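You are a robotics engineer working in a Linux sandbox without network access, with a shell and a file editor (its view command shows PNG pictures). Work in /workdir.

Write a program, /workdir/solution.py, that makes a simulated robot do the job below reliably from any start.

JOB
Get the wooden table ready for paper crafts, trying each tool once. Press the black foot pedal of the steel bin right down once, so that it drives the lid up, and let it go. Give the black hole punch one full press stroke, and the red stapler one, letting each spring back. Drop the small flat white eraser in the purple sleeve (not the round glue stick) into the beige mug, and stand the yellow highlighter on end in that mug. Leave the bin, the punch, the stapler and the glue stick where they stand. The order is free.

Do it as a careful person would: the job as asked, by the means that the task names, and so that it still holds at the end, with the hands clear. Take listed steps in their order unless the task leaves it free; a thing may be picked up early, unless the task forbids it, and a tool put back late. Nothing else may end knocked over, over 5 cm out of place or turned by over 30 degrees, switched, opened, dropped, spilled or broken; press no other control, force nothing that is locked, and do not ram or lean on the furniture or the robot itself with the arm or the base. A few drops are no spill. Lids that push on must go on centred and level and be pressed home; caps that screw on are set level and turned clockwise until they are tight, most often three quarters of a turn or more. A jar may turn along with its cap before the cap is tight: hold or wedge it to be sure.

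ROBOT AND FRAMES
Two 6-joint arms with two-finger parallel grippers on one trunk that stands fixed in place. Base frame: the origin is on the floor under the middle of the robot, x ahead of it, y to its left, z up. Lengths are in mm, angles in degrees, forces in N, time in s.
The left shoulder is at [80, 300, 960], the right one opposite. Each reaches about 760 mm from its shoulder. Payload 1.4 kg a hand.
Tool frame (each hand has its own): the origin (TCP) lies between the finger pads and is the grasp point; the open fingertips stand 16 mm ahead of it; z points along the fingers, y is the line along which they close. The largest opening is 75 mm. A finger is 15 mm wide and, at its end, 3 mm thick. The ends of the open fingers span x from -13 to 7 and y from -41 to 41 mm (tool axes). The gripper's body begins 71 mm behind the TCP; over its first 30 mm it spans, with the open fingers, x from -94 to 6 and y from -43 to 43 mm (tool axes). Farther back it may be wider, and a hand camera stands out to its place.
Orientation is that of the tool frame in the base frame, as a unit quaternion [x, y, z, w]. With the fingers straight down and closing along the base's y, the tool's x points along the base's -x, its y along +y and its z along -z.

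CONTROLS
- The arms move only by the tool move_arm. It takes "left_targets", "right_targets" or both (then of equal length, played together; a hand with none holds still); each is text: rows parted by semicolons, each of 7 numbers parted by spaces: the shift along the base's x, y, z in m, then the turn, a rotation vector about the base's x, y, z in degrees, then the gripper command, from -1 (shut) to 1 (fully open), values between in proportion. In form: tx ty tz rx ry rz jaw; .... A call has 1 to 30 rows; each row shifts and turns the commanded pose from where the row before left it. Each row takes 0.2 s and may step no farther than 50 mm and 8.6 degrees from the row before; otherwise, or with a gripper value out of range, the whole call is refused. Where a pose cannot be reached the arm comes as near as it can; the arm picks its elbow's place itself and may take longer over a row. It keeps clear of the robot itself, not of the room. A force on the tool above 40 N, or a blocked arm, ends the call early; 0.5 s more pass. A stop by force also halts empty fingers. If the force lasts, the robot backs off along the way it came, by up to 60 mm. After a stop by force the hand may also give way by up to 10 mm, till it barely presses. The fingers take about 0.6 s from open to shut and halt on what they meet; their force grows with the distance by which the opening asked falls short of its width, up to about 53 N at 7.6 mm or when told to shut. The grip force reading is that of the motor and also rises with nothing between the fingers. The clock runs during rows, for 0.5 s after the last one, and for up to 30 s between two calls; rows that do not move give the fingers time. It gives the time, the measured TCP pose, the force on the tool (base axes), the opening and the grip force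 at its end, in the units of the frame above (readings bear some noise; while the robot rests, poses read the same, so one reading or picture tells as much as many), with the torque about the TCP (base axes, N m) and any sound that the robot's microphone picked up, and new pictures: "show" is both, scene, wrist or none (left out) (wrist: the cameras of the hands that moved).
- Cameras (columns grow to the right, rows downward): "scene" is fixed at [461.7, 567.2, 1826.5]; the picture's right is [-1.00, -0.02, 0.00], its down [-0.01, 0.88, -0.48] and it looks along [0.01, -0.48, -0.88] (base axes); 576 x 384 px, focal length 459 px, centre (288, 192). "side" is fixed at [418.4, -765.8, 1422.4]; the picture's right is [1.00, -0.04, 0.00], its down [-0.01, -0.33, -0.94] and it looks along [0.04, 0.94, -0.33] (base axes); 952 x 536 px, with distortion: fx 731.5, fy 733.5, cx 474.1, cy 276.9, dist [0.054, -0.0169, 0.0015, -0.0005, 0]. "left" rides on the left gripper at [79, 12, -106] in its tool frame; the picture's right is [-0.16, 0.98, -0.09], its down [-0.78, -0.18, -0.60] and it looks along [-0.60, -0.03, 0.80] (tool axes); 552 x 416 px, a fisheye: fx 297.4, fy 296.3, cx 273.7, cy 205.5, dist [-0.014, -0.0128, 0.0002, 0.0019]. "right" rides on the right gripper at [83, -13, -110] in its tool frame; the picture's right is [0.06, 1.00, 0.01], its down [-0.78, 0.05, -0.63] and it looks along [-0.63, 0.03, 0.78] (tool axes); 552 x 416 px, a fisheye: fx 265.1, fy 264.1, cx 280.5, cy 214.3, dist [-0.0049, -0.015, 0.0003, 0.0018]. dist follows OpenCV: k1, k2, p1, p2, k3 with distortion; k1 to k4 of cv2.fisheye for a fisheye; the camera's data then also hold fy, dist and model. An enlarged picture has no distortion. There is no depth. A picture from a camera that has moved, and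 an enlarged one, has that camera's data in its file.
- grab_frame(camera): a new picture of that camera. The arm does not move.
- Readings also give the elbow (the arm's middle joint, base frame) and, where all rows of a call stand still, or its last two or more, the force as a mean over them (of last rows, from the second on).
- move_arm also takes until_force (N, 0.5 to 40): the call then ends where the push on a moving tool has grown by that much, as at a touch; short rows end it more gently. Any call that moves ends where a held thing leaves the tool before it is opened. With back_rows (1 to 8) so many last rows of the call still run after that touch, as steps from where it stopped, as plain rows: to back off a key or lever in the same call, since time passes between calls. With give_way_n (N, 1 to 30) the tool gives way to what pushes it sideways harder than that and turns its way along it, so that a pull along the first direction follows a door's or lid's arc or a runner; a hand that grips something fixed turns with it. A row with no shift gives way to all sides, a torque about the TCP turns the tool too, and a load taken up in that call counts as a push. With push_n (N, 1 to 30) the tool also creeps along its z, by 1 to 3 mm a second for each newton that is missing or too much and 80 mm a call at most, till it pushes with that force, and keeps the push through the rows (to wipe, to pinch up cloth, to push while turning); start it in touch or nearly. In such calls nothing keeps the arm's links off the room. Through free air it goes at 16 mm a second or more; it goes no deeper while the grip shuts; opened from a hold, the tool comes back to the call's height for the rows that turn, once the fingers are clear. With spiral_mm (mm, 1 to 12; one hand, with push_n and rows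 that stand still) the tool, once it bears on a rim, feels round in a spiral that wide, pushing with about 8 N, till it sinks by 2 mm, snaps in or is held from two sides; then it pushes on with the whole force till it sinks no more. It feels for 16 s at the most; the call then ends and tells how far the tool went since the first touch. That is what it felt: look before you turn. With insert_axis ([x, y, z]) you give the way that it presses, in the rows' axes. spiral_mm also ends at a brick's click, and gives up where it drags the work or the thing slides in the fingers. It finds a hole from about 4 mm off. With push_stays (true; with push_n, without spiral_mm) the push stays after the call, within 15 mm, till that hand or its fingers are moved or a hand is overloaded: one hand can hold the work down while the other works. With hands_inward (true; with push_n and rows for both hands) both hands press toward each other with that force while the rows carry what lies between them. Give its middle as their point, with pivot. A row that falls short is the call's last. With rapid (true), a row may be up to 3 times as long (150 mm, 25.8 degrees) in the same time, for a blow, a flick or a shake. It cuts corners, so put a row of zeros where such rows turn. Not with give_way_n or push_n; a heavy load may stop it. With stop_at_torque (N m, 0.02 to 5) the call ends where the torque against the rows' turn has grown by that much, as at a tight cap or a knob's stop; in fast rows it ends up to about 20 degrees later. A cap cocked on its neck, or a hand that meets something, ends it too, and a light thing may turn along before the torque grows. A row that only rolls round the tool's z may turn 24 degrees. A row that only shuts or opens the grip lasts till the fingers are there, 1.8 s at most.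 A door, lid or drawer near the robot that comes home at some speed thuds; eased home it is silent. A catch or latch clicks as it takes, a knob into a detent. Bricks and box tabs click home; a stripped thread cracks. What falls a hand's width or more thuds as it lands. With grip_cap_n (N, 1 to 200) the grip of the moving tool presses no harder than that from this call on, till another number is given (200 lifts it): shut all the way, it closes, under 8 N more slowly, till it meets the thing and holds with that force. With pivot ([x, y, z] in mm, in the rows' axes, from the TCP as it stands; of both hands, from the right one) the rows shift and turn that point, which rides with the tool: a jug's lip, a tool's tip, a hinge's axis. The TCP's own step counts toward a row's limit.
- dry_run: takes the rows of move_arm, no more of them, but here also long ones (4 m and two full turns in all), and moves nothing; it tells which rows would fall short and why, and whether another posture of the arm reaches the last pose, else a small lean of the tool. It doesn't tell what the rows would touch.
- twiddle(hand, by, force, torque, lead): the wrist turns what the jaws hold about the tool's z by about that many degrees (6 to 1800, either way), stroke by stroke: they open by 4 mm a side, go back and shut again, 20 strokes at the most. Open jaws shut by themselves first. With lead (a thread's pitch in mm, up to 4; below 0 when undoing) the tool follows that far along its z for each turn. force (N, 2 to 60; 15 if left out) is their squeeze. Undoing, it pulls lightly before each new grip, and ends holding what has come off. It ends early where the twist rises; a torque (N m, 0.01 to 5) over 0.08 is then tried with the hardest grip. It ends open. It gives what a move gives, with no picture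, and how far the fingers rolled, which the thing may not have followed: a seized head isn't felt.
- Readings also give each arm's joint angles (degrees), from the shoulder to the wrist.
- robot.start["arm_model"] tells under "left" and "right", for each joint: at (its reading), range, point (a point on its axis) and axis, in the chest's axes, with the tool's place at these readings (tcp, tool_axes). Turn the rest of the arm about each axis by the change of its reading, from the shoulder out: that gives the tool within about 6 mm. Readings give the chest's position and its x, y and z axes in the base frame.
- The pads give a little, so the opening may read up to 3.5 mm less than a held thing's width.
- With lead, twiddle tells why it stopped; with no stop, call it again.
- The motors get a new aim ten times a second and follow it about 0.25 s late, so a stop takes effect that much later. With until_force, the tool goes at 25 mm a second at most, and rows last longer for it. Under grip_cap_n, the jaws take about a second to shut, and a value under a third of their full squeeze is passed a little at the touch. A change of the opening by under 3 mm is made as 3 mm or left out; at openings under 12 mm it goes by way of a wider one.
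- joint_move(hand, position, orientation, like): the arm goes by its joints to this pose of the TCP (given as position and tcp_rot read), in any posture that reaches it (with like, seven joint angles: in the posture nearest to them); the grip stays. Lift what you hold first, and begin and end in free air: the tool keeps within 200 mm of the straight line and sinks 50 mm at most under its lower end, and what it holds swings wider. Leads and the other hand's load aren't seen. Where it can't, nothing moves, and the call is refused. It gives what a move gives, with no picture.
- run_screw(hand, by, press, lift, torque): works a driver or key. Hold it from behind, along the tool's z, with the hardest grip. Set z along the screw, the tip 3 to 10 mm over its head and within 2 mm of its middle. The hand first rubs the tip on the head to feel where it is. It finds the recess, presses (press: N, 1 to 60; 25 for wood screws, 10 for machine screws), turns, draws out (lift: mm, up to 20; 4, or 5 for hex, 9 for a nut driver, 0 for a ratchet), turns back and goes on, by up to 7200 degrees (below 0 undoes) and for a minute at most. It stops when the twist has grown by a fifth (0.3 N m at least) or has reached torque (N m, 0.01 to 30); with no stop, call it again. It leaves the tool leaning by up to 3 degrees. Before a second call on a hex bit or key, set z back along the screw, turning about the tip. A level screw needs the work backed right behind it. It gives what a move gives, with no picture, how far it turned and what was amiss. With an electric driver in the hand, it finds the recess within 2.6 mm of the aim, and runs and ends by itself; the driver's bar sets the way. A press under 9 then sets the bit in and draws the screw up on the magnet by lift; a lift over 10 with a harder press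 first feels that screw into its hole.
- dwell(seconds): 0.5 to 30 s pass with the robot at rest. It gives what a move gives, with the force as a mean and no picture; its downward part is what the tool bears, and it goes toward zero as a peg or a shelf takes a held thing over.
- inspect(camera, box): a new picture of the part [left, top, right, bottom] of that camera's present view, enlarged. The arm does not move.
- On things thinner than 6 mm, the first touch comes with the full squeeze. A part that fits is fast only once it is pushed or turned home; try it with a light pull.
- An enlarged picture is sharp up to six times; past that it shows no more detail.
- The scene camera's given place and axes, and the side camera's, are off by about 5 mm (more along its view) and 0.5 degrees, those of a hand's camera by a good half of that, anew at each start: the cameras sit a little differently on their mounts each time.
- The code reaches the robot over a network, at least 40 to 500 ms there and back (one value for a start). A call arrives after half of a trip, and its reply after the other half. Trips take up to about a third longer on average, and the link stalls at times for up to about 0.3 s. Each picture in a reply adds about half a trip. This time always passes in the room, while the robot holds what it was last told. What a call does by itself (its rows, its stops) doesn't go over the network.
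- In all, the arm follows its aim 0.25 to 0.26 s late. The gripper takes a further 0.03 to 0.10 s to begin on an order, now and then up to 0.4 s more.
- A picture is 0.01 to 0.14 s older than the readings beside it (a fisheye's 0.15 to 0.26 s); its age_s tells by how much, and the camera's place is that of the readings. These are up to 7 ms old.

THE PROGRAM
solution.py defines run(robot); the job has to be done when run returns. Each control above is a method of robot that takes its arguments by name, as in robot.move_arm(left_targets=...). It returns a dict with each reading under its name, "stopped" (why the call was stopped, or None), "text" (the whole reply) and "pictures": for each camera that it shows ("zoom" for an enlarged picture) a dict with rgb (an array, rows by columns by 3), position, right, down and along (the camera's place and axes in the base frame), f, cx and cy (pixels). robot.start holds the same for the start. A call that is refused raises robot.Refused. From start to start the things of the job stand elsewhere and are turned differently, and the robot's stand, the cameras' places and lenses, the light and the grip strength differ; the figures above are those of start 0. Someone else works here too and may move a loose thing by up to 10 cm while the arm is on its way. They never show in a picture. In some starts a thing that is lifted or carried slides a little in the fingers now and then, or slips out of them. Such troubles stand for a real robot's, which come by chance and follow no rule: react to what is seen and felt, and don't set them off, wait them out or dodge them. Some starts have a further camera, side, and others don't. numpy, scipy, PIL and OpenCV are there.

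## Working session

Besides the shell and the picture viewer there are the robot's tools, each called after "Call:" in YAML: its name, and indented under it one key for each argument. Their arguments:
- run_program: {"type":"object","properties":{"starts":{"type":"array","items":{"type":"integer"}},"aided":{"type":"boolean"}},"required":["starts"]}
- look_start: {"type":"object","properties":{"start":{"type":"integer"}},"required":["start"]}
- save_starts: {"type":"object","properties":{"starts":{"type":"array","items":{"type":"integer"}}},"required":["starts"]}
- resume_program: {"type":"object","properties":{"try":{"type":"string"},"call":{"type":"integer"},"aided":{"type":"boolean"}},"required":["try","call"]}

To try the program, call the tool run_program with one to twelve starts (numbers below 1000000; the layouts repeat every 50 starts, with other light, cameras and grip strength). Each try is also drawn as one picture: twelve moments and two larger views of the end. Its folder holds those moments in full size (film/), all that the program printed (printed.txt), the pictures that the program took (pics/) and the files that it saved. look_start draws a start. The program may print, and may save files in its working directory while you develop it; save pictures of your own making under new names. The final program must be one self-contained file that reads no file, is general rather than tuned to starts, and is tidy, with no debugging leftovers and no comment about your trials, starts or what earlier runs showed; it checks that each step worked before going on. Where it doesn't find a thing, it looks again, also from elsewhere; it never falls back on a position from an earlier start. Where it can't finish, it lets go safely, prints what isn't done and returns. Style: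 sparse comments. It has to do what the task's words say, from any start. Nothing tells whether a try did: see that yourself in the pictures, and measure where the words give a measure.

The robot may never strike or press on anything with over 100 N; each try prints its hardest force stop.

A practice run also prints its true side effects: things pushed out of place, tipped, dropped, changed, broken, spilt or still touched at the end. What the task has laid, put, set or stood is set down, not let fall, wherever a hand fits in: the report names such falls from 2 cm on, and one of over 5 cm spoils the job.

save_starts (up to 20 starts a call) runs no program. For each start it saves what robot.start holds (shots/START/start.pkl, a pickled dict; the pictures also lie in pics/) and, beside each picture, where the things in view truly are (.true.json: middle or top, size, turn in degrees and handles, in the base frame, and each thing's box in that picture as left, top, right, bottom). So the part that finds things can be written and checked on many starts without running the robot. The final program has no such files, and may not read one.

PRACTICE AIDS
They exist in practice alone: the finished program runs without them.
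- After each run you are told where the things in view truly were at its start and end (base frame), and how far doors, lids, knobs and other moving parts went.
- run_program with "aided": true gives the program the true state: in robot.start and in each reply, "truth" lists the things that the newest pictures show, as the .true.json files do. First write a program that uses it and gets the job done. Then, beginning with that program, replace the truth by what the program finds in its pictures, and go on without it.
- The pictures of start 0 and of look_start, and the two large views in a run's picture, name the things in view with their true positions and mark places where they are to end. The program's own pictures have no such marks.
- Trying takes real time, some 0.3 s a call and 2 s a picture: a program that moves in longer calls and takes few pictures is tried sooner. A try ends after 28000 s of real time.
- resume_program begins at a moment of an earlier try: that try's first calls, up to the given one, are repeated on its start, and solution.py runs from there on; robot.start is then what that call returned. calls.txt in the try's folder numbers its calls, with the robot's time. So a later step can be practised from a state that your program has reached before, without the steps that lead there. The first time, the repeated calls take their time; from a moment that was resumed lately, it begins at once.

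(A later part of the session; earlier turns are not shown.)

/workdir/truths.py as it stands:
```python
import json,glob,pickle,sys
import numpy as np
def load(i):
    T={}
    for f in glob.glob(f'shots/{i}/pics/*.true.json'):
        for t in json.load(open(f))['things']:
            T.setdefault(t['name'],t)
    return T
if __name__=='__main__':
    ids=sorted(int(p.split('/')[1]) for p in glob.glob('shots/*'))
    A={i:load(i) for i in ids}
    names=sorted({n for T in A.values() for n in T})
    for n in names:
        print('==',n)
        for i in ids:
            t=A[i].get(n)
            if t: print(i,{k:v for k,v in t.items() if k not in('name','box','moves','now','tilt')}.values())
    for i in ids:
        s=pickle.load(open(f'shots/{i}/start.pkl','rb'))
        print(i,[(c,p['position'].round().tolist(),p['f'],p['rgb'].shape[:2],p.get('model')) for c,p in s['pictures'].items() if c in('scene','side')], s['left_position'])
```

```bash
cd /workdir; python3 -c "
from truths import *
for i in range(20,38):
    T=load(i); s=pickle.load(open(f'shots/{i}/start.pkl','rb'))
    o=[str(i)]
    for n,a in [('eraser','E'),('highlighter','H'),('mug','M'),('stapler','S'),('hole punch lever','P'),('trash can pedal','D'),('trash can','B')]:
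        t=T.get(n)
        if t: o.append(a+str([int(v) for v in t['centre'][:2]])+str(int(t['yaw']) if 'yaw' in t else int(np.degrees(np.arctan2(t['centre'][1]-t['pivot'][1],t['centre'][0]-t['pivot'][0]))))+('!tilt' if t.get('tilt') else ''))
    print(' '.join(o), list(s['pictures'])[3:], [int(v) for v in s['left_position']], T['eraser']['foot_top_z'])
"; python3 -c "
import cv2,numpy as np
ims=[cv2.resize(cv2.imread(f'shots/{i}/pics/000_scene.png'),(384,256),interpolation=cv2.INTER_AREA) for i in list(range(19,38))+[0]]
cv2.imwrite(f'view/scenes2.png',np.vstack([np.hstack(ims[r*4:r*4+4]) for r in range(5)]))
"
```

```text
20 E[542, 136]11 H[586, 413]38 M[710, 294]-172 S[613, -8]-114 P[771, 64]-142 D[651, -351]-136 ['side'] [397, 301, 885] [898.0, 910.0]
21 E[428, -25]117 H[478, 241]-111 M[502, 74]4 S[453, -199]-78 P[598, -131]147 D[519, -279]138 B[632, -377]-131 ['side'] [306, 300, 1032] [896.0, 908.0]
22 E[548, 45]129 H[718, 308]-16 M[636, 178]-4 S[589, -79]-147 P[737, -51]-160 D[551, -278]159 B[692, -330]-110 ['side'] [396, 302, 886] [894.0, 906.0]
23 E[487, 160]139 H[582, 398]-123 M[653, 281]-32 S[523, 5]-148 P[692, 61]171 D[528, -220]163 B[672, -262]-106 ['side'] [306, 300, 885] [894.0, 905.0]
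24 E[442, 98]-78 H[479, 368]68 M[550, 206]83 S[490, -26]-103 P[661, 54]178 D[520, -301]-162 B[663, -255]-72 ['side'] [306, 298, 884] [894.0, 905.0]
25 E[411, 135]-94 H[557, 371]170 M[554, 182]17 S[494, -24]-85 P[626, 31]168 D[620, -123]123 B[703, -248]-146 ['side'] [305, 297, 885] [894.0, 905.0]
26 E[593, -82]-177 H[698, 244]-43 M[734, 17]-10 P[807, -114]140 D[684, -456]-128 ['side'] [397, 302, 884] [906.0, 918.0]
27 E[416, 12]88 H[410, 164]-98 M[531, 99]25 S[492, -105]-90 P[639, -42]-156 D[557, -317]166 B[703, -352]-104 ['side'] [306, 300, 884] [902.0, 913.0]
28 E[449, 157]19 H[470, 301]19 M[580, 249]17 S[511, 41]-123 P[669, 123]-135 D[610, -243]-146 ['side'] [306, 298, 885] [898.0, 910.0]
29 E[516, -8]-63 H[673, 259]-152 M[561, 164]148 S[561, -150]-105 P[709, -78]135 D[600, -344]180 ['side'] [398, 301, 885] [909.0, 920.0]
30 E[545, 50]116 H[529, 308]-29 M[726, 198]54 S[610, -67]-127 P[759, 15]-118 D[704, -402]-136 B[813, -299]-47 ['side'] [397, 298, 885] [905.0, 917.0]
31 E[503, 84]-37 H[608, 323]80 M[639, 138]23 S[546, -48]-134 P[698, -4]152 D[522, -346]-166 B[668, -312]-77 ['side'] [396, 299, 885] [893.0, 905.0]
32 E[495, 145]160 H[549, 366]-127 M[606, 276]75 S[560, 1]-92 P[709, 102]133 D[625, -144]-177 B[774, -137]-88 ['side'] [306, 297, 884] [890.0, 902.0]
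33 E[435, 66]-87 H[489, 351]-30 M[555, 233]43 S[495, -67]-97 P[638, -1]-157 D[569, -222]135 B[677, -327]-134 ['side'] [307, 301, 884] [900.0, 912.0]
34 E[501, 56]12 H[570, 280]130 M[586, 137]-47 S[538, -56]-127 P[705, -3]113 D[568, -198]164 B[713, -238]-106 ['side'] [396, 301, 885] [900.0, 912.0]
35 E[501, 109]153 H[583, 372]56 M[633, 174]2 S[557, -26]-69 P[732, 52]119 D[615, -291]-160 B[757, -241]-71 ['side'] [397, 299, 885] [894.0, 905.0]
36 E[549, 67]86 H[586, 254]111 M[683, 150]-133 S[630, -41]-149 P[772, 26]-155 D[571, -283]-176 B[721, -275]-87 ['side'] [397, 299, 884] [904.0, 916.0]
37 E[494, 151]74 H[561, 421]-150 M[587, 256]-66 S[550, 5]-142 P[696, 77]-136 D[560, -113]140 B[675, -209]-130 ['side'] [305, 297, 884] [907.0, 919.0]
```

View /workdir/view/scenes2.png

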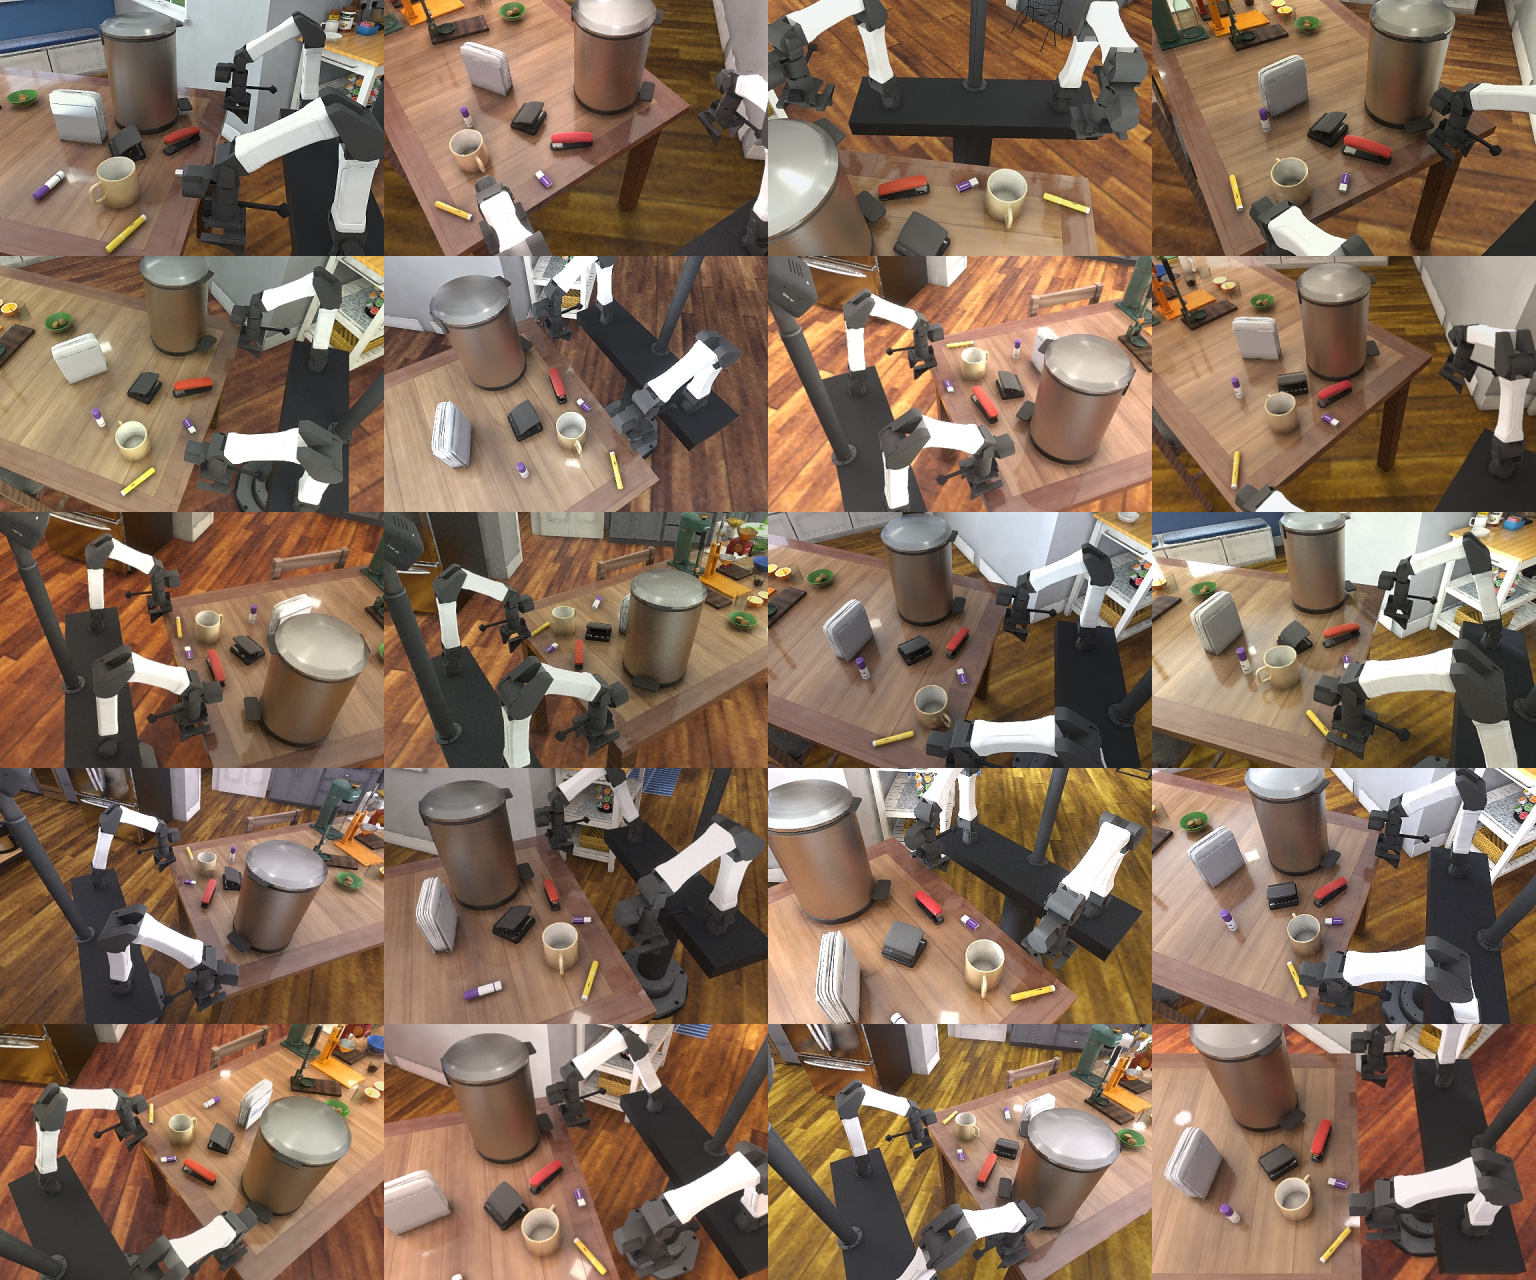

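```bash
cd /workdir && cat > kin.py <<'E'
import numpy as np
from scipy.spatial.transform import Rotation as Rot
J=[0,1,3,4,5,6]
def rodr(a,t):
    K=np.array([[0,-a[2],a[1]],[a[2],0,-a[0]],[-a[1],a[0],0]])
    return np.eye(3)+np.sin(t)*K+(1-np.cos(t))*K@K
class Kin:
    def __init__(s,start,side):
        m=start['arm_model'][side]
        C=np.array(start['chest axes']).T; c=np.array(start['chest position'])
        s.q0=np.array(m['at'])[J]; s.rng=np.array(m['range'])[J]
        s.pt=np.array(m['point'])[J]@C.T+c
        s.ax=np.array(m['axis'])[J]@C.T; s.ax/=np.linalg.norm(s.ax,axis=1)[:,None]
        s.p0=C@m['tcp']+c; s.R0=Rot.from_matrix(C@np.array(m['tool_axes']).T).as_matrix()
    def fk(s,q,full=False):
        R=np.eye(3);t=np.zeros(3);P=[];A=[]
        for i in range(6):
            P.append(R@s.pt[i]+t);A.append(R@s.ax[i])
            r=rodr(s.ax[i],np.radians(q[i]-s.q0[i]))
            t=t+R@(s.pt[i]-r@s.pt[i]);R=R@r
        if full: return R@s.p0+t,R@s.R0,np.array(P),np.array(A)
        return R@s.p0+t,R@s.R0
    def ik(s,p,R,q=None,n=60):
        q=s.q0.copy() if q is None else np.array(q,float)
        for _ in range(n):
            pp,RR,P,A=s.fk(q,True)
            e=np.r_[p-pp,200*Rot.from_matrix(R@RR.T).as_rotvec()]
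            if np.linalg.norm(e)<.05: break
            Jm=np.vstack([np.cross(A,pp-P).T,200*A.T])
            d=np.degrees(np.linalg.solve(Jm.T@Jm+100*np.eye(6),Jm.T@e))
            q=np.clip(q+d*min(1,20/np.abs(d).max()),s.rng[:,0],s.rng[:,1])
        return q,np.linalg.norm(e)
def tool(az,tilt,roll=0,side=0):
    D=np.diag([-1.,1,-1])
    return Rot.from_euler('ZYX',[az,-tilt,side],degrees=True).as_matrix()@D@Rot.from_euler('z',roll,degrees=True).as_matrix()
E
python3 -c "
from kin import *
import pickle
np.set_printoptions(precision=1,suppress=True,linewidth=150)
s=pickle.load(open('shots/0/start.pkl','rb'));k=Kin(s,'left')
for q in ([0,0,90,0,90,0],[0,90,2,0,90,0]):
    p,R,P,A=k.fk(q,True);print(p,R,P,A,sep='\n')
for i in (1,4,12,15):
    s2=pickle.load(open(f'shots/{i}/start.pkl','rb'));print(i,k.fk(np.array(s2['left_joint angles'])[J])[0],s2['left_position'],s2['left_tcp_rot'],s2['left_joint angles'],s2['right_position'],s2['chest position'])
for z in (905,960,1020,1100,1200,1300):
  print(z,end=': ')
  for r in range(250,800,50):
    ok=[t for t in range(-40,100,5) if k.ik(np.array([60+r,300,z]),tool(0,t))[1]<1]
    print(r,(min(ok),max(ok)) if ok else None,end=' ')
  print()
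"
python3 -c "
import pickle,numpy as np
from scipy.spatial.transform import Rotation as Rot
np.set_printoptions(precision=2,suppress=True,linewidth=150)
for i in range(0,38,2):
    s=pickle.load(open(f'/workdir/shots/{i}/start.pkl','rb'))
    for h in ('left',):
        R=Rot.from_quat(s[h+'_tcp_rot']).as_matrix();p=s['pictures'][h]
        print(i,(R.T@(p['position']-s[h+'_position'])).round(),R.T@p['along'],R.T@p['right'],p['f'],p['rgb'].shape,p.get('model'),s[h+'_joint angles'][-1])
"
```

```text
[ 565.2  300.  1240.2]
[[ 0. -0.  1.]
 [-0.  1.  0.]
 [-1. -0.  0.]]
[[  59.9  299.9  919.3]
 [  79.9  299.9  960.2]
 [  79.9  299.8 1224.2]
 [ 324.9  299.9 1284.2]
 [ 398.9  299.9 1323.7]
 [ 434.2  299.9 1284.2]]
[[ 0.  0. -1.]
 [-0.  1.  0.]
 [-0.  1.  0.]
 [-0.  1.  0.]
 [-0. -0.  1.]
 [-1. -0. -0.]]
[829.5 300.  959.2]
[[-0. -0.  1.]
 [-0.  1.  0.]
 [-1. -0. -0.]]
[[  59.9  299.9  919.3]
 [  79.9  299.9  960.2]
 [ 343.9  299.9  960.2]
 [ 590.9  299.9 1011.6]
 [ 666.2  299.9 1048.5]
 [ 700.2  300.  1007.8]]
[[ 0.  0. -1.]
 [-0.  1.  0.]
 [-0.  1.  0.]
 [-0.  1. -0.]
 [ 0.  0.  1.]
 [-1. -0.  0.]]
1 [397.4 301.  884.5] [398.0, 300.9, 884.7] [0.001, 1.0, 0.001, 0.002] [-0.1, 26.8, 0.0, 93.3, 59.8, 90.1, -0.2] [396.9, -300.7, 884.3] [-0.1, -0.0, 960.0]
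4 [303.9 245.1 886.9] [304.0, 245.1, 887.0] [-0.003, 1.0, 0.0, 0.012] [10.9, 7.3, 0.0, 118.3, 53.1, 90.3, 11.3] [291.9, -377.9, 884.2] [0.0, 0.0, 960.0]
12 [307.1 300.2 885.2] [307.0, 300.4, 884.7] [0.001, 1.0, -0.003, 0.004] [-0.2, 7.8, 0.0, 118.3, 53.4, 89.7, -0.3] [394.4, -300.2, 884.4] [-0.0, -0.0, 959.9]
15 [ 306.   300.1 1033.3] [306.0, 300.3, 1032.9] [0.005, 1.0, 0.003, 0.002] [0.3, 4.8, 0.0, 87.4, 87.6, 90.4, -0.3] [238.2, -461.2, 1034.1] [-0.1, -0.1, 960.0]
905: 250 (-30, 65) 300 (-20, 70) 350 (-15, 80) 400 (-5, 85) 450 (0, 85) 500 (10, 90) 550 (25, 95) 600 (35, 95) 650 (45, 95) 700 (60, 95) 750 (75, 95) 
960: 250 (-15, 80) 300 (-10, 80) 350 (-5, 90) 400 (0, 90) 450 (10, 95) 500 (20, 95) 550 (30, 95) 600 (40, 95) 650 (50, 95) 700 (65, 95) 750 (80, 95) 
1020: 250 (0, 90) 300 (0, 95) 350 (5, 95) 400 (10, 95) 450 (20, 95) 500 (25, 95) 550 (35, 95) 600 (45, 95) 650 (55, 95) 700 (70, 95) 750 (85, 95) 
1100: 250 (20, 95) 300 (20, 95) 350 (20, 95) 400 (25, 95) 450 (30, 95) 500 (40, 95) 550 (50, 95) 600 (55, 95) 650 (65, 95) 700 (80, 95) 750 (95, 95) 
1200: 250 (40, 95) 300 (40, 95) 350 (40, 95) 400 (45, 95) 450 (50, 95) 500 (55, 95) 550 (65, 95) 600 (75, 95) 650 (80, 95) 700 (95, 95) 750 None 
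1300: 250 (60, 95) 300 (60, 95) 350 (65, 95) 400 (65, 95) 450 (70, 95) 500 (75, 95) 550 (85, 95) 600 (90, 95) 650 None 700 None 750 None 
0 [  80.   12. -106.] [-0.6  -0.03  0.8 ] [-0.16  0.98 -0.09] 297.4 (416, 552, 3) fisheye -0.3
2 [  87.   11. -107.] [-0.57 -0.08  0.81] [-0.18  0.98 -0.02] 272.8 (416, 552, 3) fisheye -0.2
4 [  81.   12. -105.] [-0.59 -0.05  0.81] [-0.04  1.    0.03] 271.2 (416, 552, 3) fisheye 11.3
6 [  84.    6. -110.] [-0.53 -0.1   0.84] [-0.13  0.99  0.03] 281.9 (416, 552, 3) fisheye -0.3
8 [  82.    9. -106.] [-0.67 -0.09  0.74] [-0.07  1.    0.06] 274.7 (416, 552, 3) fisheye -0.2
10 [  85.   12. -105.] [-0.56 -0.01  0.83] [-0.04  1.   -0.01] 285.5 (416, 552, 3) fisheye -0.3
12 [  80.   12. -111.] [-0.64 -0.07  0.77] [-0.09  1.    0.02] 259.3 (416, 552, 3) fisheye -0.3
14 [  85.    8. -108.] [-0.65 -0.05  0.75] [-0.14  0.99 -0.06] 288.3 (416, 552, 3) fisheye -0.3
16 [  90.    4. -109.] [-0.55 -0.03  0.84] [-0.11  0.99 -0.04] 295.0 (416, 552, 3) fisheye -0.3
18 [  83.    9. -105.] [-0.65 -0.02  0.76] [-0.02  1.    0.01] 286.8 (416, 552, 3) fisheye -0.3
20 [  85.    9. -108.] [-0.67 -0.09  0.74] [-0.04  1.    0.09] 283.4 (416, 552, 3) fisheye -0.2
22 [  83.    4. -107.] [-0.66 -0.02  0.75] [-0.15  0.98 -0.1 ] 290.2 (416, 552, 3) fisheye -0.2
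24 [  80.    6. -108.] [-0.64 -0.02  0.77] [-0.02  1.    0.01] 266.1 (416, 552, 3) fisheye -0.2
26 [  88.    7. -111.] [-0.63 -0.12  0.77] [-0.15  0.99  0.03] 286.7 (416, 552, 3) fisheye -0.3
28 [  87.    3. -107.] [-0.6  -0.02  0.8 ] [-0.    1.    0.03] 288.9 (416, 552, 3) fisheye -0.3
30 [  85.    3. -109.] [-0.64 -0.06  0.77] [-0.12  0.99 -0.03] 288.4 (416, 552, 3) fisheye -0.2
32 [  84.    3. -108.] [-0.62 -0.09  0.78] [-0.09  1.    0.05] 288.9 (416, 552, 3) fisheye 0.3
34 [  86.    4. -108.] [-0.64 -0.11  0.76] [-0.05  0.99  0.1 ] 268.2 (416, 552, 3) fisheye -0.3
36 [  78.    7. -107.] [-0.6  -0.07  0.79] [-0.15  0.99 -0.03] 278.8 (416, 552, 3) fisheye -0.3
```

```bash
cd /workdir && (cat kin.py; cat <<'E'
import pickle
class Arm:
    def __init__(s,robot,side):
        s.r=robot;s.side=side;s.k=Kin(robot.start,side);s.last=robot.start
        s.q=s.k.q0.copy();s.p,s.R=s.k.fk(s.q);s.jaw=1
    def send(s,poses,**kw):
        rows=[]
        for p,R in poses:
            d=(p-s.p)/1000;w=Rot.from_matrix(R@s.R.T).as_rotvec(degrees=True)
            rows.append(' '.join('%.5f'%v for v in (*d,*w,s.jaw)));s.p,s.R=p,R
        for i in range(0,len(rows),30):
            s.last=s.r.move_arm(**{s.side+'_targets':'; '.join(rows[i:i+30])},**kw)
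        l=s.last
        Rm=Rot.from_quat(l[s.side+'_tcp_rot']).as_matrix()
        print('cmd',s.p.round(1),'err',(l[s.side+'_position']-s.p).round(1),Rot.from_matrix(Rm@s.R.T).as_rotvec(degrees=True).round(1),'F',l[s.side+'_ft_force'],'dq',(np.array(l[s.side+'_joint angles'])[J]-s.q).round(1),l['stopped'])
        return l
    def go(s,p,R,**kw):
        q,e=s.k.ik(np.array(p,float),R,s.q)
        if e>1: print('unreach',p,e,q)
        n=int(np.abs(q-s.q).sum()/6)+2
        qs=[s.q+(q-s.q)*(i+1)/n for i in range(n)];s.q=q
        return s.send([s.k.fk(x) for x in qs],**kw)
def box(c,p,r):
    v=np.array(p)-c['position'];z=v@c['along']
    u=c['cx']+c['f']*(v@c['right'])/z;w=c['cy']+c['f']*(v@c['down'])/z;h=c['f']*r/z
    H,W=c['rgb'].shape[:2]
    return [int(max(0,u-h)),int(max(0,w-h)),int(min(W,u+h)),int(min(H,w+h))]
def run(robot):
    log=[('start',robot.start)]
    L=Arm(robot,'left');Rr=Arm(robot,'right')
    print(L.go([307,300,1020],tool(0,5))['text'])
    Rr.go([307,-300,1020],tool(0,5))
    for p,R in [([420,230,1120],tool(-15,35)),([450,200,1120],tool(-15,40,90)),([480,150,1100],tool(-20,40,115,-20)),([450,200,1120],tool(-15,40,-90)),([480,250,1100],tool(-10,40,-115,20)),([550,150,1100],tool(-18,50)),([500,200,1100],tool(-18,90))]:
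        L.go(p,R)
        r=robot.grab_frame(camera='left');log.append(('left',r))
        for c in ('scene','side'):
            try:
                r=robot.inspect(camera=c,box=box(robot.start['pictures'][c],L.p-L.R[:,2]*80,150));log.append((c,r))
            except robot.Refused as e: print(e)
    print(r['text'],r.keys(),{k:(v if k!='rgb' else v.shape) for k,v in r['pictures']['zoom'].items()})
    L.jaw=-1
    L.go([420,230,1120],tool(-15,35))
    r=robot.grab_frame(camera='left');log.append(('left',r));print(r['text'],r.keys())
    r=robot.inspect(camera='left',box=[130,0,430,230]);log.append(('leftzoom',r));print(r['text'],{k:(v if k!='rgb' else v.shape) for k,v in r['pictures']['zoom'].items()})
    L.go([250,400,1020],tool(20,5))
    for c in ('scene','side'):
        for t in robot.start['truth']['things'] if isinstance(robot.start['truth'],dict) and 'things' in robot.start['truth'] else robot.start['truth']:
            if isinstance(t,dict) and t['name'] in('trash can pedal','hole punch lever','stapler arm','eraser','highlighter','mug'):
                try: r=robot.inspect(camera=c,box=box(robot.start['pictures'][c],t['centre'],100));log.append((c,r))
                except robot.Refused as e: print(e)
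    pickle.dump(log,open('log.pkl','wb'))
E
) > solution.py
```

```text
(no output)
```

Call:
run_program:
  starts: [0]
  aided: true

```text
start 0: the program ran to its end; ended at 64 s after 49 calls; force stops 0; side effects: none; picture: runs/003_start0/film.png
truly, at the start (base frame, mm): trash can pedal middle [644.0, -54.0, 939.0], turned to -0.0 degrees (shut 0.0, open 6.0); hole punch lever middle [677.0, 106.0, 954.0], turned to -0.0 degrees (shut 0.0, open 16.0); stapler arm middle [541.0, 18.0, 943.0], turned to -0.0 degrees (shut 0.0, open 9.0); eraser middle [484.0, 173.0, 906.0], turned -16.0 degrees; cart mug top [611.0, 245.0, 905.0], turned -121.0 degrees; highlighter middle [487.0, 368.0, 909.0], turned -131.0 degrees; mug middle [601.0, 229.0, 950.0], turned -121.0 degrees; stapler middle [541.0, 19.0, 917.0], turned -103.0 degrees; hole punch middle [683.0, 98.0, 918.0], turned -144.0 degrees
truly, at the end (base frame, mm): trash can pedal middle [644.0, -54.0, 939.0], turned to -0.0 degrees (shut 0.0, open 6.0); hole punch lever middle [677.0, 106.0, 954.0], turned to -0.0 degrees (shut 0.0, open 16.0); stapler arm middle [541.0, 18.0, 943.0], turned to -0.0 degrees (shut 0.0, open 9.0); eraser middle [484.0, 173.0, 906.0], turned -16.0 degrees; cart mug top [611.0, 245.0, 905.0], turned -121.0 degrees; highlighter middle [487.0, 368.0, 909.0], turned -131.0 degrees; stapler middle [541.0, 19.0, 917.0], turned -103.0 degrees; mug middle [601.0, 229.0, 950.0], turned -121.0 degrees
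truly, parts that move: trash can pedal turns from 0 (shut) to 6 (open) degrees: -0 at the start, -0 to -0 on the way, -0 at the end; hole punch lever turns from 0 (shut) to 16 (open) degrees: -0 at the start, -0 to -0 on the way, -0 at the end; stapler arm turns from 0 (shut) to 9 (open) degrees: -0 at the start, -0 to -0 on the way, -0 at the end; trash can lid turns from 0 (shut) to 94 (open) degrees: -0 at the start, -0 to -0 on the way, -0 at the end
_joint angles: [0.0, 7.8, 0.0, 118.4, 53.4, 89.7, -0.2]
right_elbow: [115.9, -300.1, 1221.9]
left joints allow a turn about the tool's z of: [120.0, -120.0]
chest position: [-0.1, -0.1, 960.2]
chest axes: [[1.0, 0.0, 0.0], [0.0, 1.0, 0.0], [0.0, 0.0, 1.0]]
cmd [ 307. -300. 1020.] err [ 0.  -0.3 -4.7] [0.1 0.3 0.1] F [-0.8, 0.1, -1.9] dq [-0.1  0.1  0.9 -0.7 -0.1 -0.2] None
cmd [ 420.  230. 1120.] err [-2.3  1.9  0.2] [0.1 0.4 0.7] F [0.4, 1.6, 1.3] dq [-0.1 -0.1 -0.3  0.7  0.2  0.3] None
cmd [ 450.  200. 1120.] err [ 0.4  0.9 -2.7] [-0.2  0.6  0.4] F [0.6, 0.8, -0.7] dq [-0.2  0.5 -0.3  0.4 -0.2  0.6] None
cmd [ 479.9  150.1 1099.9] err [-2.3 -0.6  4.9] [-0.  -0.3  0.1] F [-1.0, -0.6, 2.0] dq [ 0.3 -0.6 -0.3  0.4  0.3  0.4] None
unreach [450, 200, 1120] 551.8169761893761 [  11.03044944  -30.22393591  129.20322739   35.99470162   88.41852571
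 -118.        ]
cmd [ 384.3  271.6 1053.4] err [-1.2 -2.9  0.5] [-0.1  0.5 -0.3] F [2.3, -1.5, 1.9] dq [ 0.5  0.2 -0.7  1.  -0.1  0.3] None
unreach [480, 250, 1100] 438.6249639059908 [  15.19535044  -17.08869371  120.45456904   38.01394236  113.42774232
 -118.        ]
cmd [ 417.2  308.3 1062.2] err [-1.8 -0.5 -1.5] [-0.3  0.1  0.1] F [-4.6, 3.5, -4.2] dq [ 0.1 -0.3  0.4 -0.  -0.1  0.4] None
cmd [ 550.  150. 1100.] err [-1.1  1.6  2.5] [ 0.5 -0.4  0.2] F [-8.1, 3.8, -7.4] dq [ 0.1 -0.4  0.1  0.1  0.5 -0.3] None
cmd [ 500.  200. 1100.] err [ 1.7 -2.  -2.3] [0.4 0.8 0.2] F [3.4, -2.2, 1.1] dq [ 0.5  0.5 -0.8  1.2  0.7 -0.3] None
2.55 times; it has an f, cx and cy of its own dict_keys(['stopped', 'text', '2.55 times; it has an f, cx and cy of its own', 'truth', 'pictures']) {'position': array([ 418.4, -765.8, 1422.4]), 'right': array([ 0.9991, -0.042 ,  0.    ]), 'down': array([-0.014 , -0.3335, -0.9426]), 'along': array([ 0.0396,  0.9418, -0.3338]), 'f': 1868.2, 'cx': 541.1, 'cy': 317.7, 'age_s': 0.09, 'rgb': (537, 952, 3)}
cmd [ 420.  230. 1120.] err [-0.9 -1.   1.5] [-0.3 -0.3  0.1] F [-4.5, 0.3, -5.1] dq [ 0.1 -0.4  0.1 -0.1 -0.1  0.4] None
taken dict_keys(['stopped', 'text', 'taken', 'truth', 'pictures'])
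1.32 times; it has an f, cx and cy of its own {'position': array([ 300.4,  273.8, 1161.7]), 'right': array([0.3308, 0.9302, 0.1591]), 'down': array([ 0.2371, -0.245 ,  0.9401]), 'along': array([ 0.9134, -0.2732, -0.3016]), 'f': 393.2, 'cx': 260.8, 'cy': 449.6, 'age_s': 0.183, 'rgb': (552, 552, 3)}
cmd [ 250.  400. 1020.] err [ 1.8 -1.5  0.8] [ 0.1 -0.3 -0.4] F [1.1, -0.2, 0.2] dq [ 0.5 -0.1 -0.1 -0.1  0.   0.1] None
```

```bash
cd /workdir; ls runs/003_start0 runs/003_start0/pics runs/003_start0/film | tr '\n' ' '; head -c 1500 runs/003_start0/printed.txt; head -5 runs/003_start0/calls.txt | cut -c1-200
cat > mont.py <<'E'
import cv2,numpy as np,sys
def mont(ims,out,cols=3,w=552,h=416):
    T=[]
    for im in ims:
        if isinstance(im,str): im=cv2.imread(im)
        s=min(w/im.shape[1],h/im.shape[0]);im=cv2.resize(im,None,fx=s,fy=s,interpolation=cv2.INTER_AREA if s<1 else cv2.INTER_CUBIC)[:h,:w]
        c=np.zeros((h,w,3),np.uint8);c[:im.shape[0],:im.shape[1]]=im;T.append(c)
    while len(T)%cols:T.append(np.zeros((h,w,3),np.uint8))
    cv2.imwrite(out,np.vstack([np.hstack(T[i:i+cols]) for i in range(0,len(T),cols)]))
if __name__=='__main__':
    mont(sys.argv[5:],sys.argv[1],*map(int,sys.argv[2:5]))
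E
python3 -c "
import pickle;from mont import *
L=pickle.load(open('runs/003_start0/log.pkl','rb'))
g=lambda r:list(r['pictures'].values())[0]['rgb'][...,::-1]
mont([g(r) for n,r in L if n.startswith('left')],'view/a.png')
Z=[g(r) for n,r in L if n in('scene','side')]
print([z.shape for z in Z])
mont(Z[:6]+Z[10:14],'view/b.png',4,480,320)
mont(Z[14:],'view/c.png',4,480,320)
"
```

```text
runs/003_start0: calls.txt film film.png log.pkl pics printed.txt solution.py  runs/003_start0/film: 00_0s.png 01_6s.png 02_15s.png 03_15s.png 04_20s.png 05_25s.png 06_36s.png 07_46s.png 08_55s.png 09_55s.png 10_61s.png 11_64s.png  runs/003_start0/pics: 000_left.json 000_left.png 000_right.json 000_right.png 000_scene.json 000_scene.png 000_side.json 000_side.png 005_left.json 005_left.png 006_zoom.json 006_zoom.png 007_zoom.json 007_zoom.png 010_left.json 010_left.png 011_zoom.json 011_zoom.png 012_zoom.json 012_zoom.png 014_left.json 014_left.png 015_zoom.json 015_zoom.png 016_zoom.json 016_zoom.png 019_left.json 019_left.png 020_zoom.json 020_zoom.png 022_zoom.json 022_zoom.png 024_left.json 024_left.png 025_zoom.json 025_zoom.png 026_zoom.json 026_zoom.png 030_left.json 030_left.png 031_zoom.json 031_zoom.png 032_zoom.json 032_zoom.png 036_left.json 036_left.png 037_zoom.json 037_zoom.png 038_zoom.json 038_zoom.png 042_left.json 042_left.png 043_zoom.json 043_zoom.png 046_zoom.json 046_zoom.png 047_zoom.json 047_zoom.png 048_zoom.json 048_zoom.png 049_zoom.json 049_zoom.png 050_zoom.json 050_zoom.png 051_zoom.json 051_zoom.png 052_zoom.json 052_zoom.png 053_zoom.json 053_zoom.png 054_zoom.json 054_zoom.png 055_zoom.json 055_zoom.png 056_zoom.json 056_zoom.png 057_zoom.json 057_zoom.png cmd [ 307.  300. 1020.] err [-0.1 -0.1 -5.4] [ 0.   0.8 -0.3] F [-0.3, -1.0, -4.3] dq [ 0.   0.4  0.8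 -0.5 -0.1 -0.3] None
clock: 2.9
left_position: [306.9, 299.9, 1014.6]
left_tcp_rot: [0.003, 0.999, 0.0, 0.037]
left_ft_force: [-0.3, -1.0, -4.3]
left_wrist_torque: [0.02, -0.07, 0.04]
left_opening: 75.0
left_finger_force: 0.2
left_joint angles: [0.0, 0.6, 0.0, 95.5, 79.6, 89.9, -0.3]
left_elbow: [83.0, 300.0, 1224.2]
right_position: [306.7, -299.1, 884.5]
right_tcp_rot: [-0.002, 1.0, 0.003, 0.003]
right_ft_force: [-0.7, -0.4, -0.1]
right_wrist_torque: [0.02, -0.01, 0.02]
right_opening: 75.0
right_finger_force: 0.0
right_joint angles: [0.0, 7.8, 0.0, 118.4, 53.4, 89.7, -0.2]
right_elbow: [115.9, -300.1, 1221.9]
left joints allow a turn about the tool's z of: [120.0, -120.0]
chest position: [-0.1, -0.1, 960.2]
chest axes: [[1.0, 0.0, 0.0], [0.0, 1.0, 0.0], [0.0, 0.0, 1.0]]
cmd [ 307. -300. 1020.] err [ 0.  -0.3 -4.7] [0.1 0.3 0.1] F [-0.8, 0.1, -1.9] dq [-0.1  0.1  0.9 -0.7 -0.1 -0.2] None
cmd [ 420.  230. 1120.] err [-2.3  1.9  0.2] [0.1 0.4 0.7] F [0.4, 1.6, 1.3] dq [-0.1 -0.1 -0.3  0.7  0.2  0.3] None
cmd [ 450.  200. 1120.] err [ 0.4  0.9 -2.7] [-0.2  0.6  0.4] F [0.6, 0.8, -0.7] dq [-0.2  0.5 -0.3  0.4 -0.2  0.6] None
cmd [ 479.9  150.1 1099.9] err [-2.3 -0.6  4.9] [-0.  -0.3  0.1] F [-1.0, -0.6, 2.0] dq [ 0.3 -0.6 -0.3  0.4  0.3  0.4] None
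unreach [450, 200, 1120] 551.8169761893761 [  11.03044944  -30.22393591  129.20322739   35.99470162   88.41852571
 -118.        ]
cmd 1 2.9 s move_arm
2 5.7 s move_arm
3 8.7 s move_arm
4 8.9 s grab_frame
5 9.1 s inspect
[(384, 576, 3), (537, 952, 3), (384, 576, 3), (537, 952, 3), (384, 576, 3), (537, 952, 3), (384, 576, 3), (537, 952, 3), (384, 576, 3), (537, 952, 3), (384, 576, 3), (537, 952, 3), (384, 576, 3), (537, 952, 3), (384, 576, 3), (384, 576, 3), (384, 576, 3), (384, 576, 3), (384, 576, 3), (384, 576, 3), (537, 952, 3), (537, 952, 3), (537, 952, 3), (537, 952, 3), (537, 952, 3), (537, 952, 3)]
```

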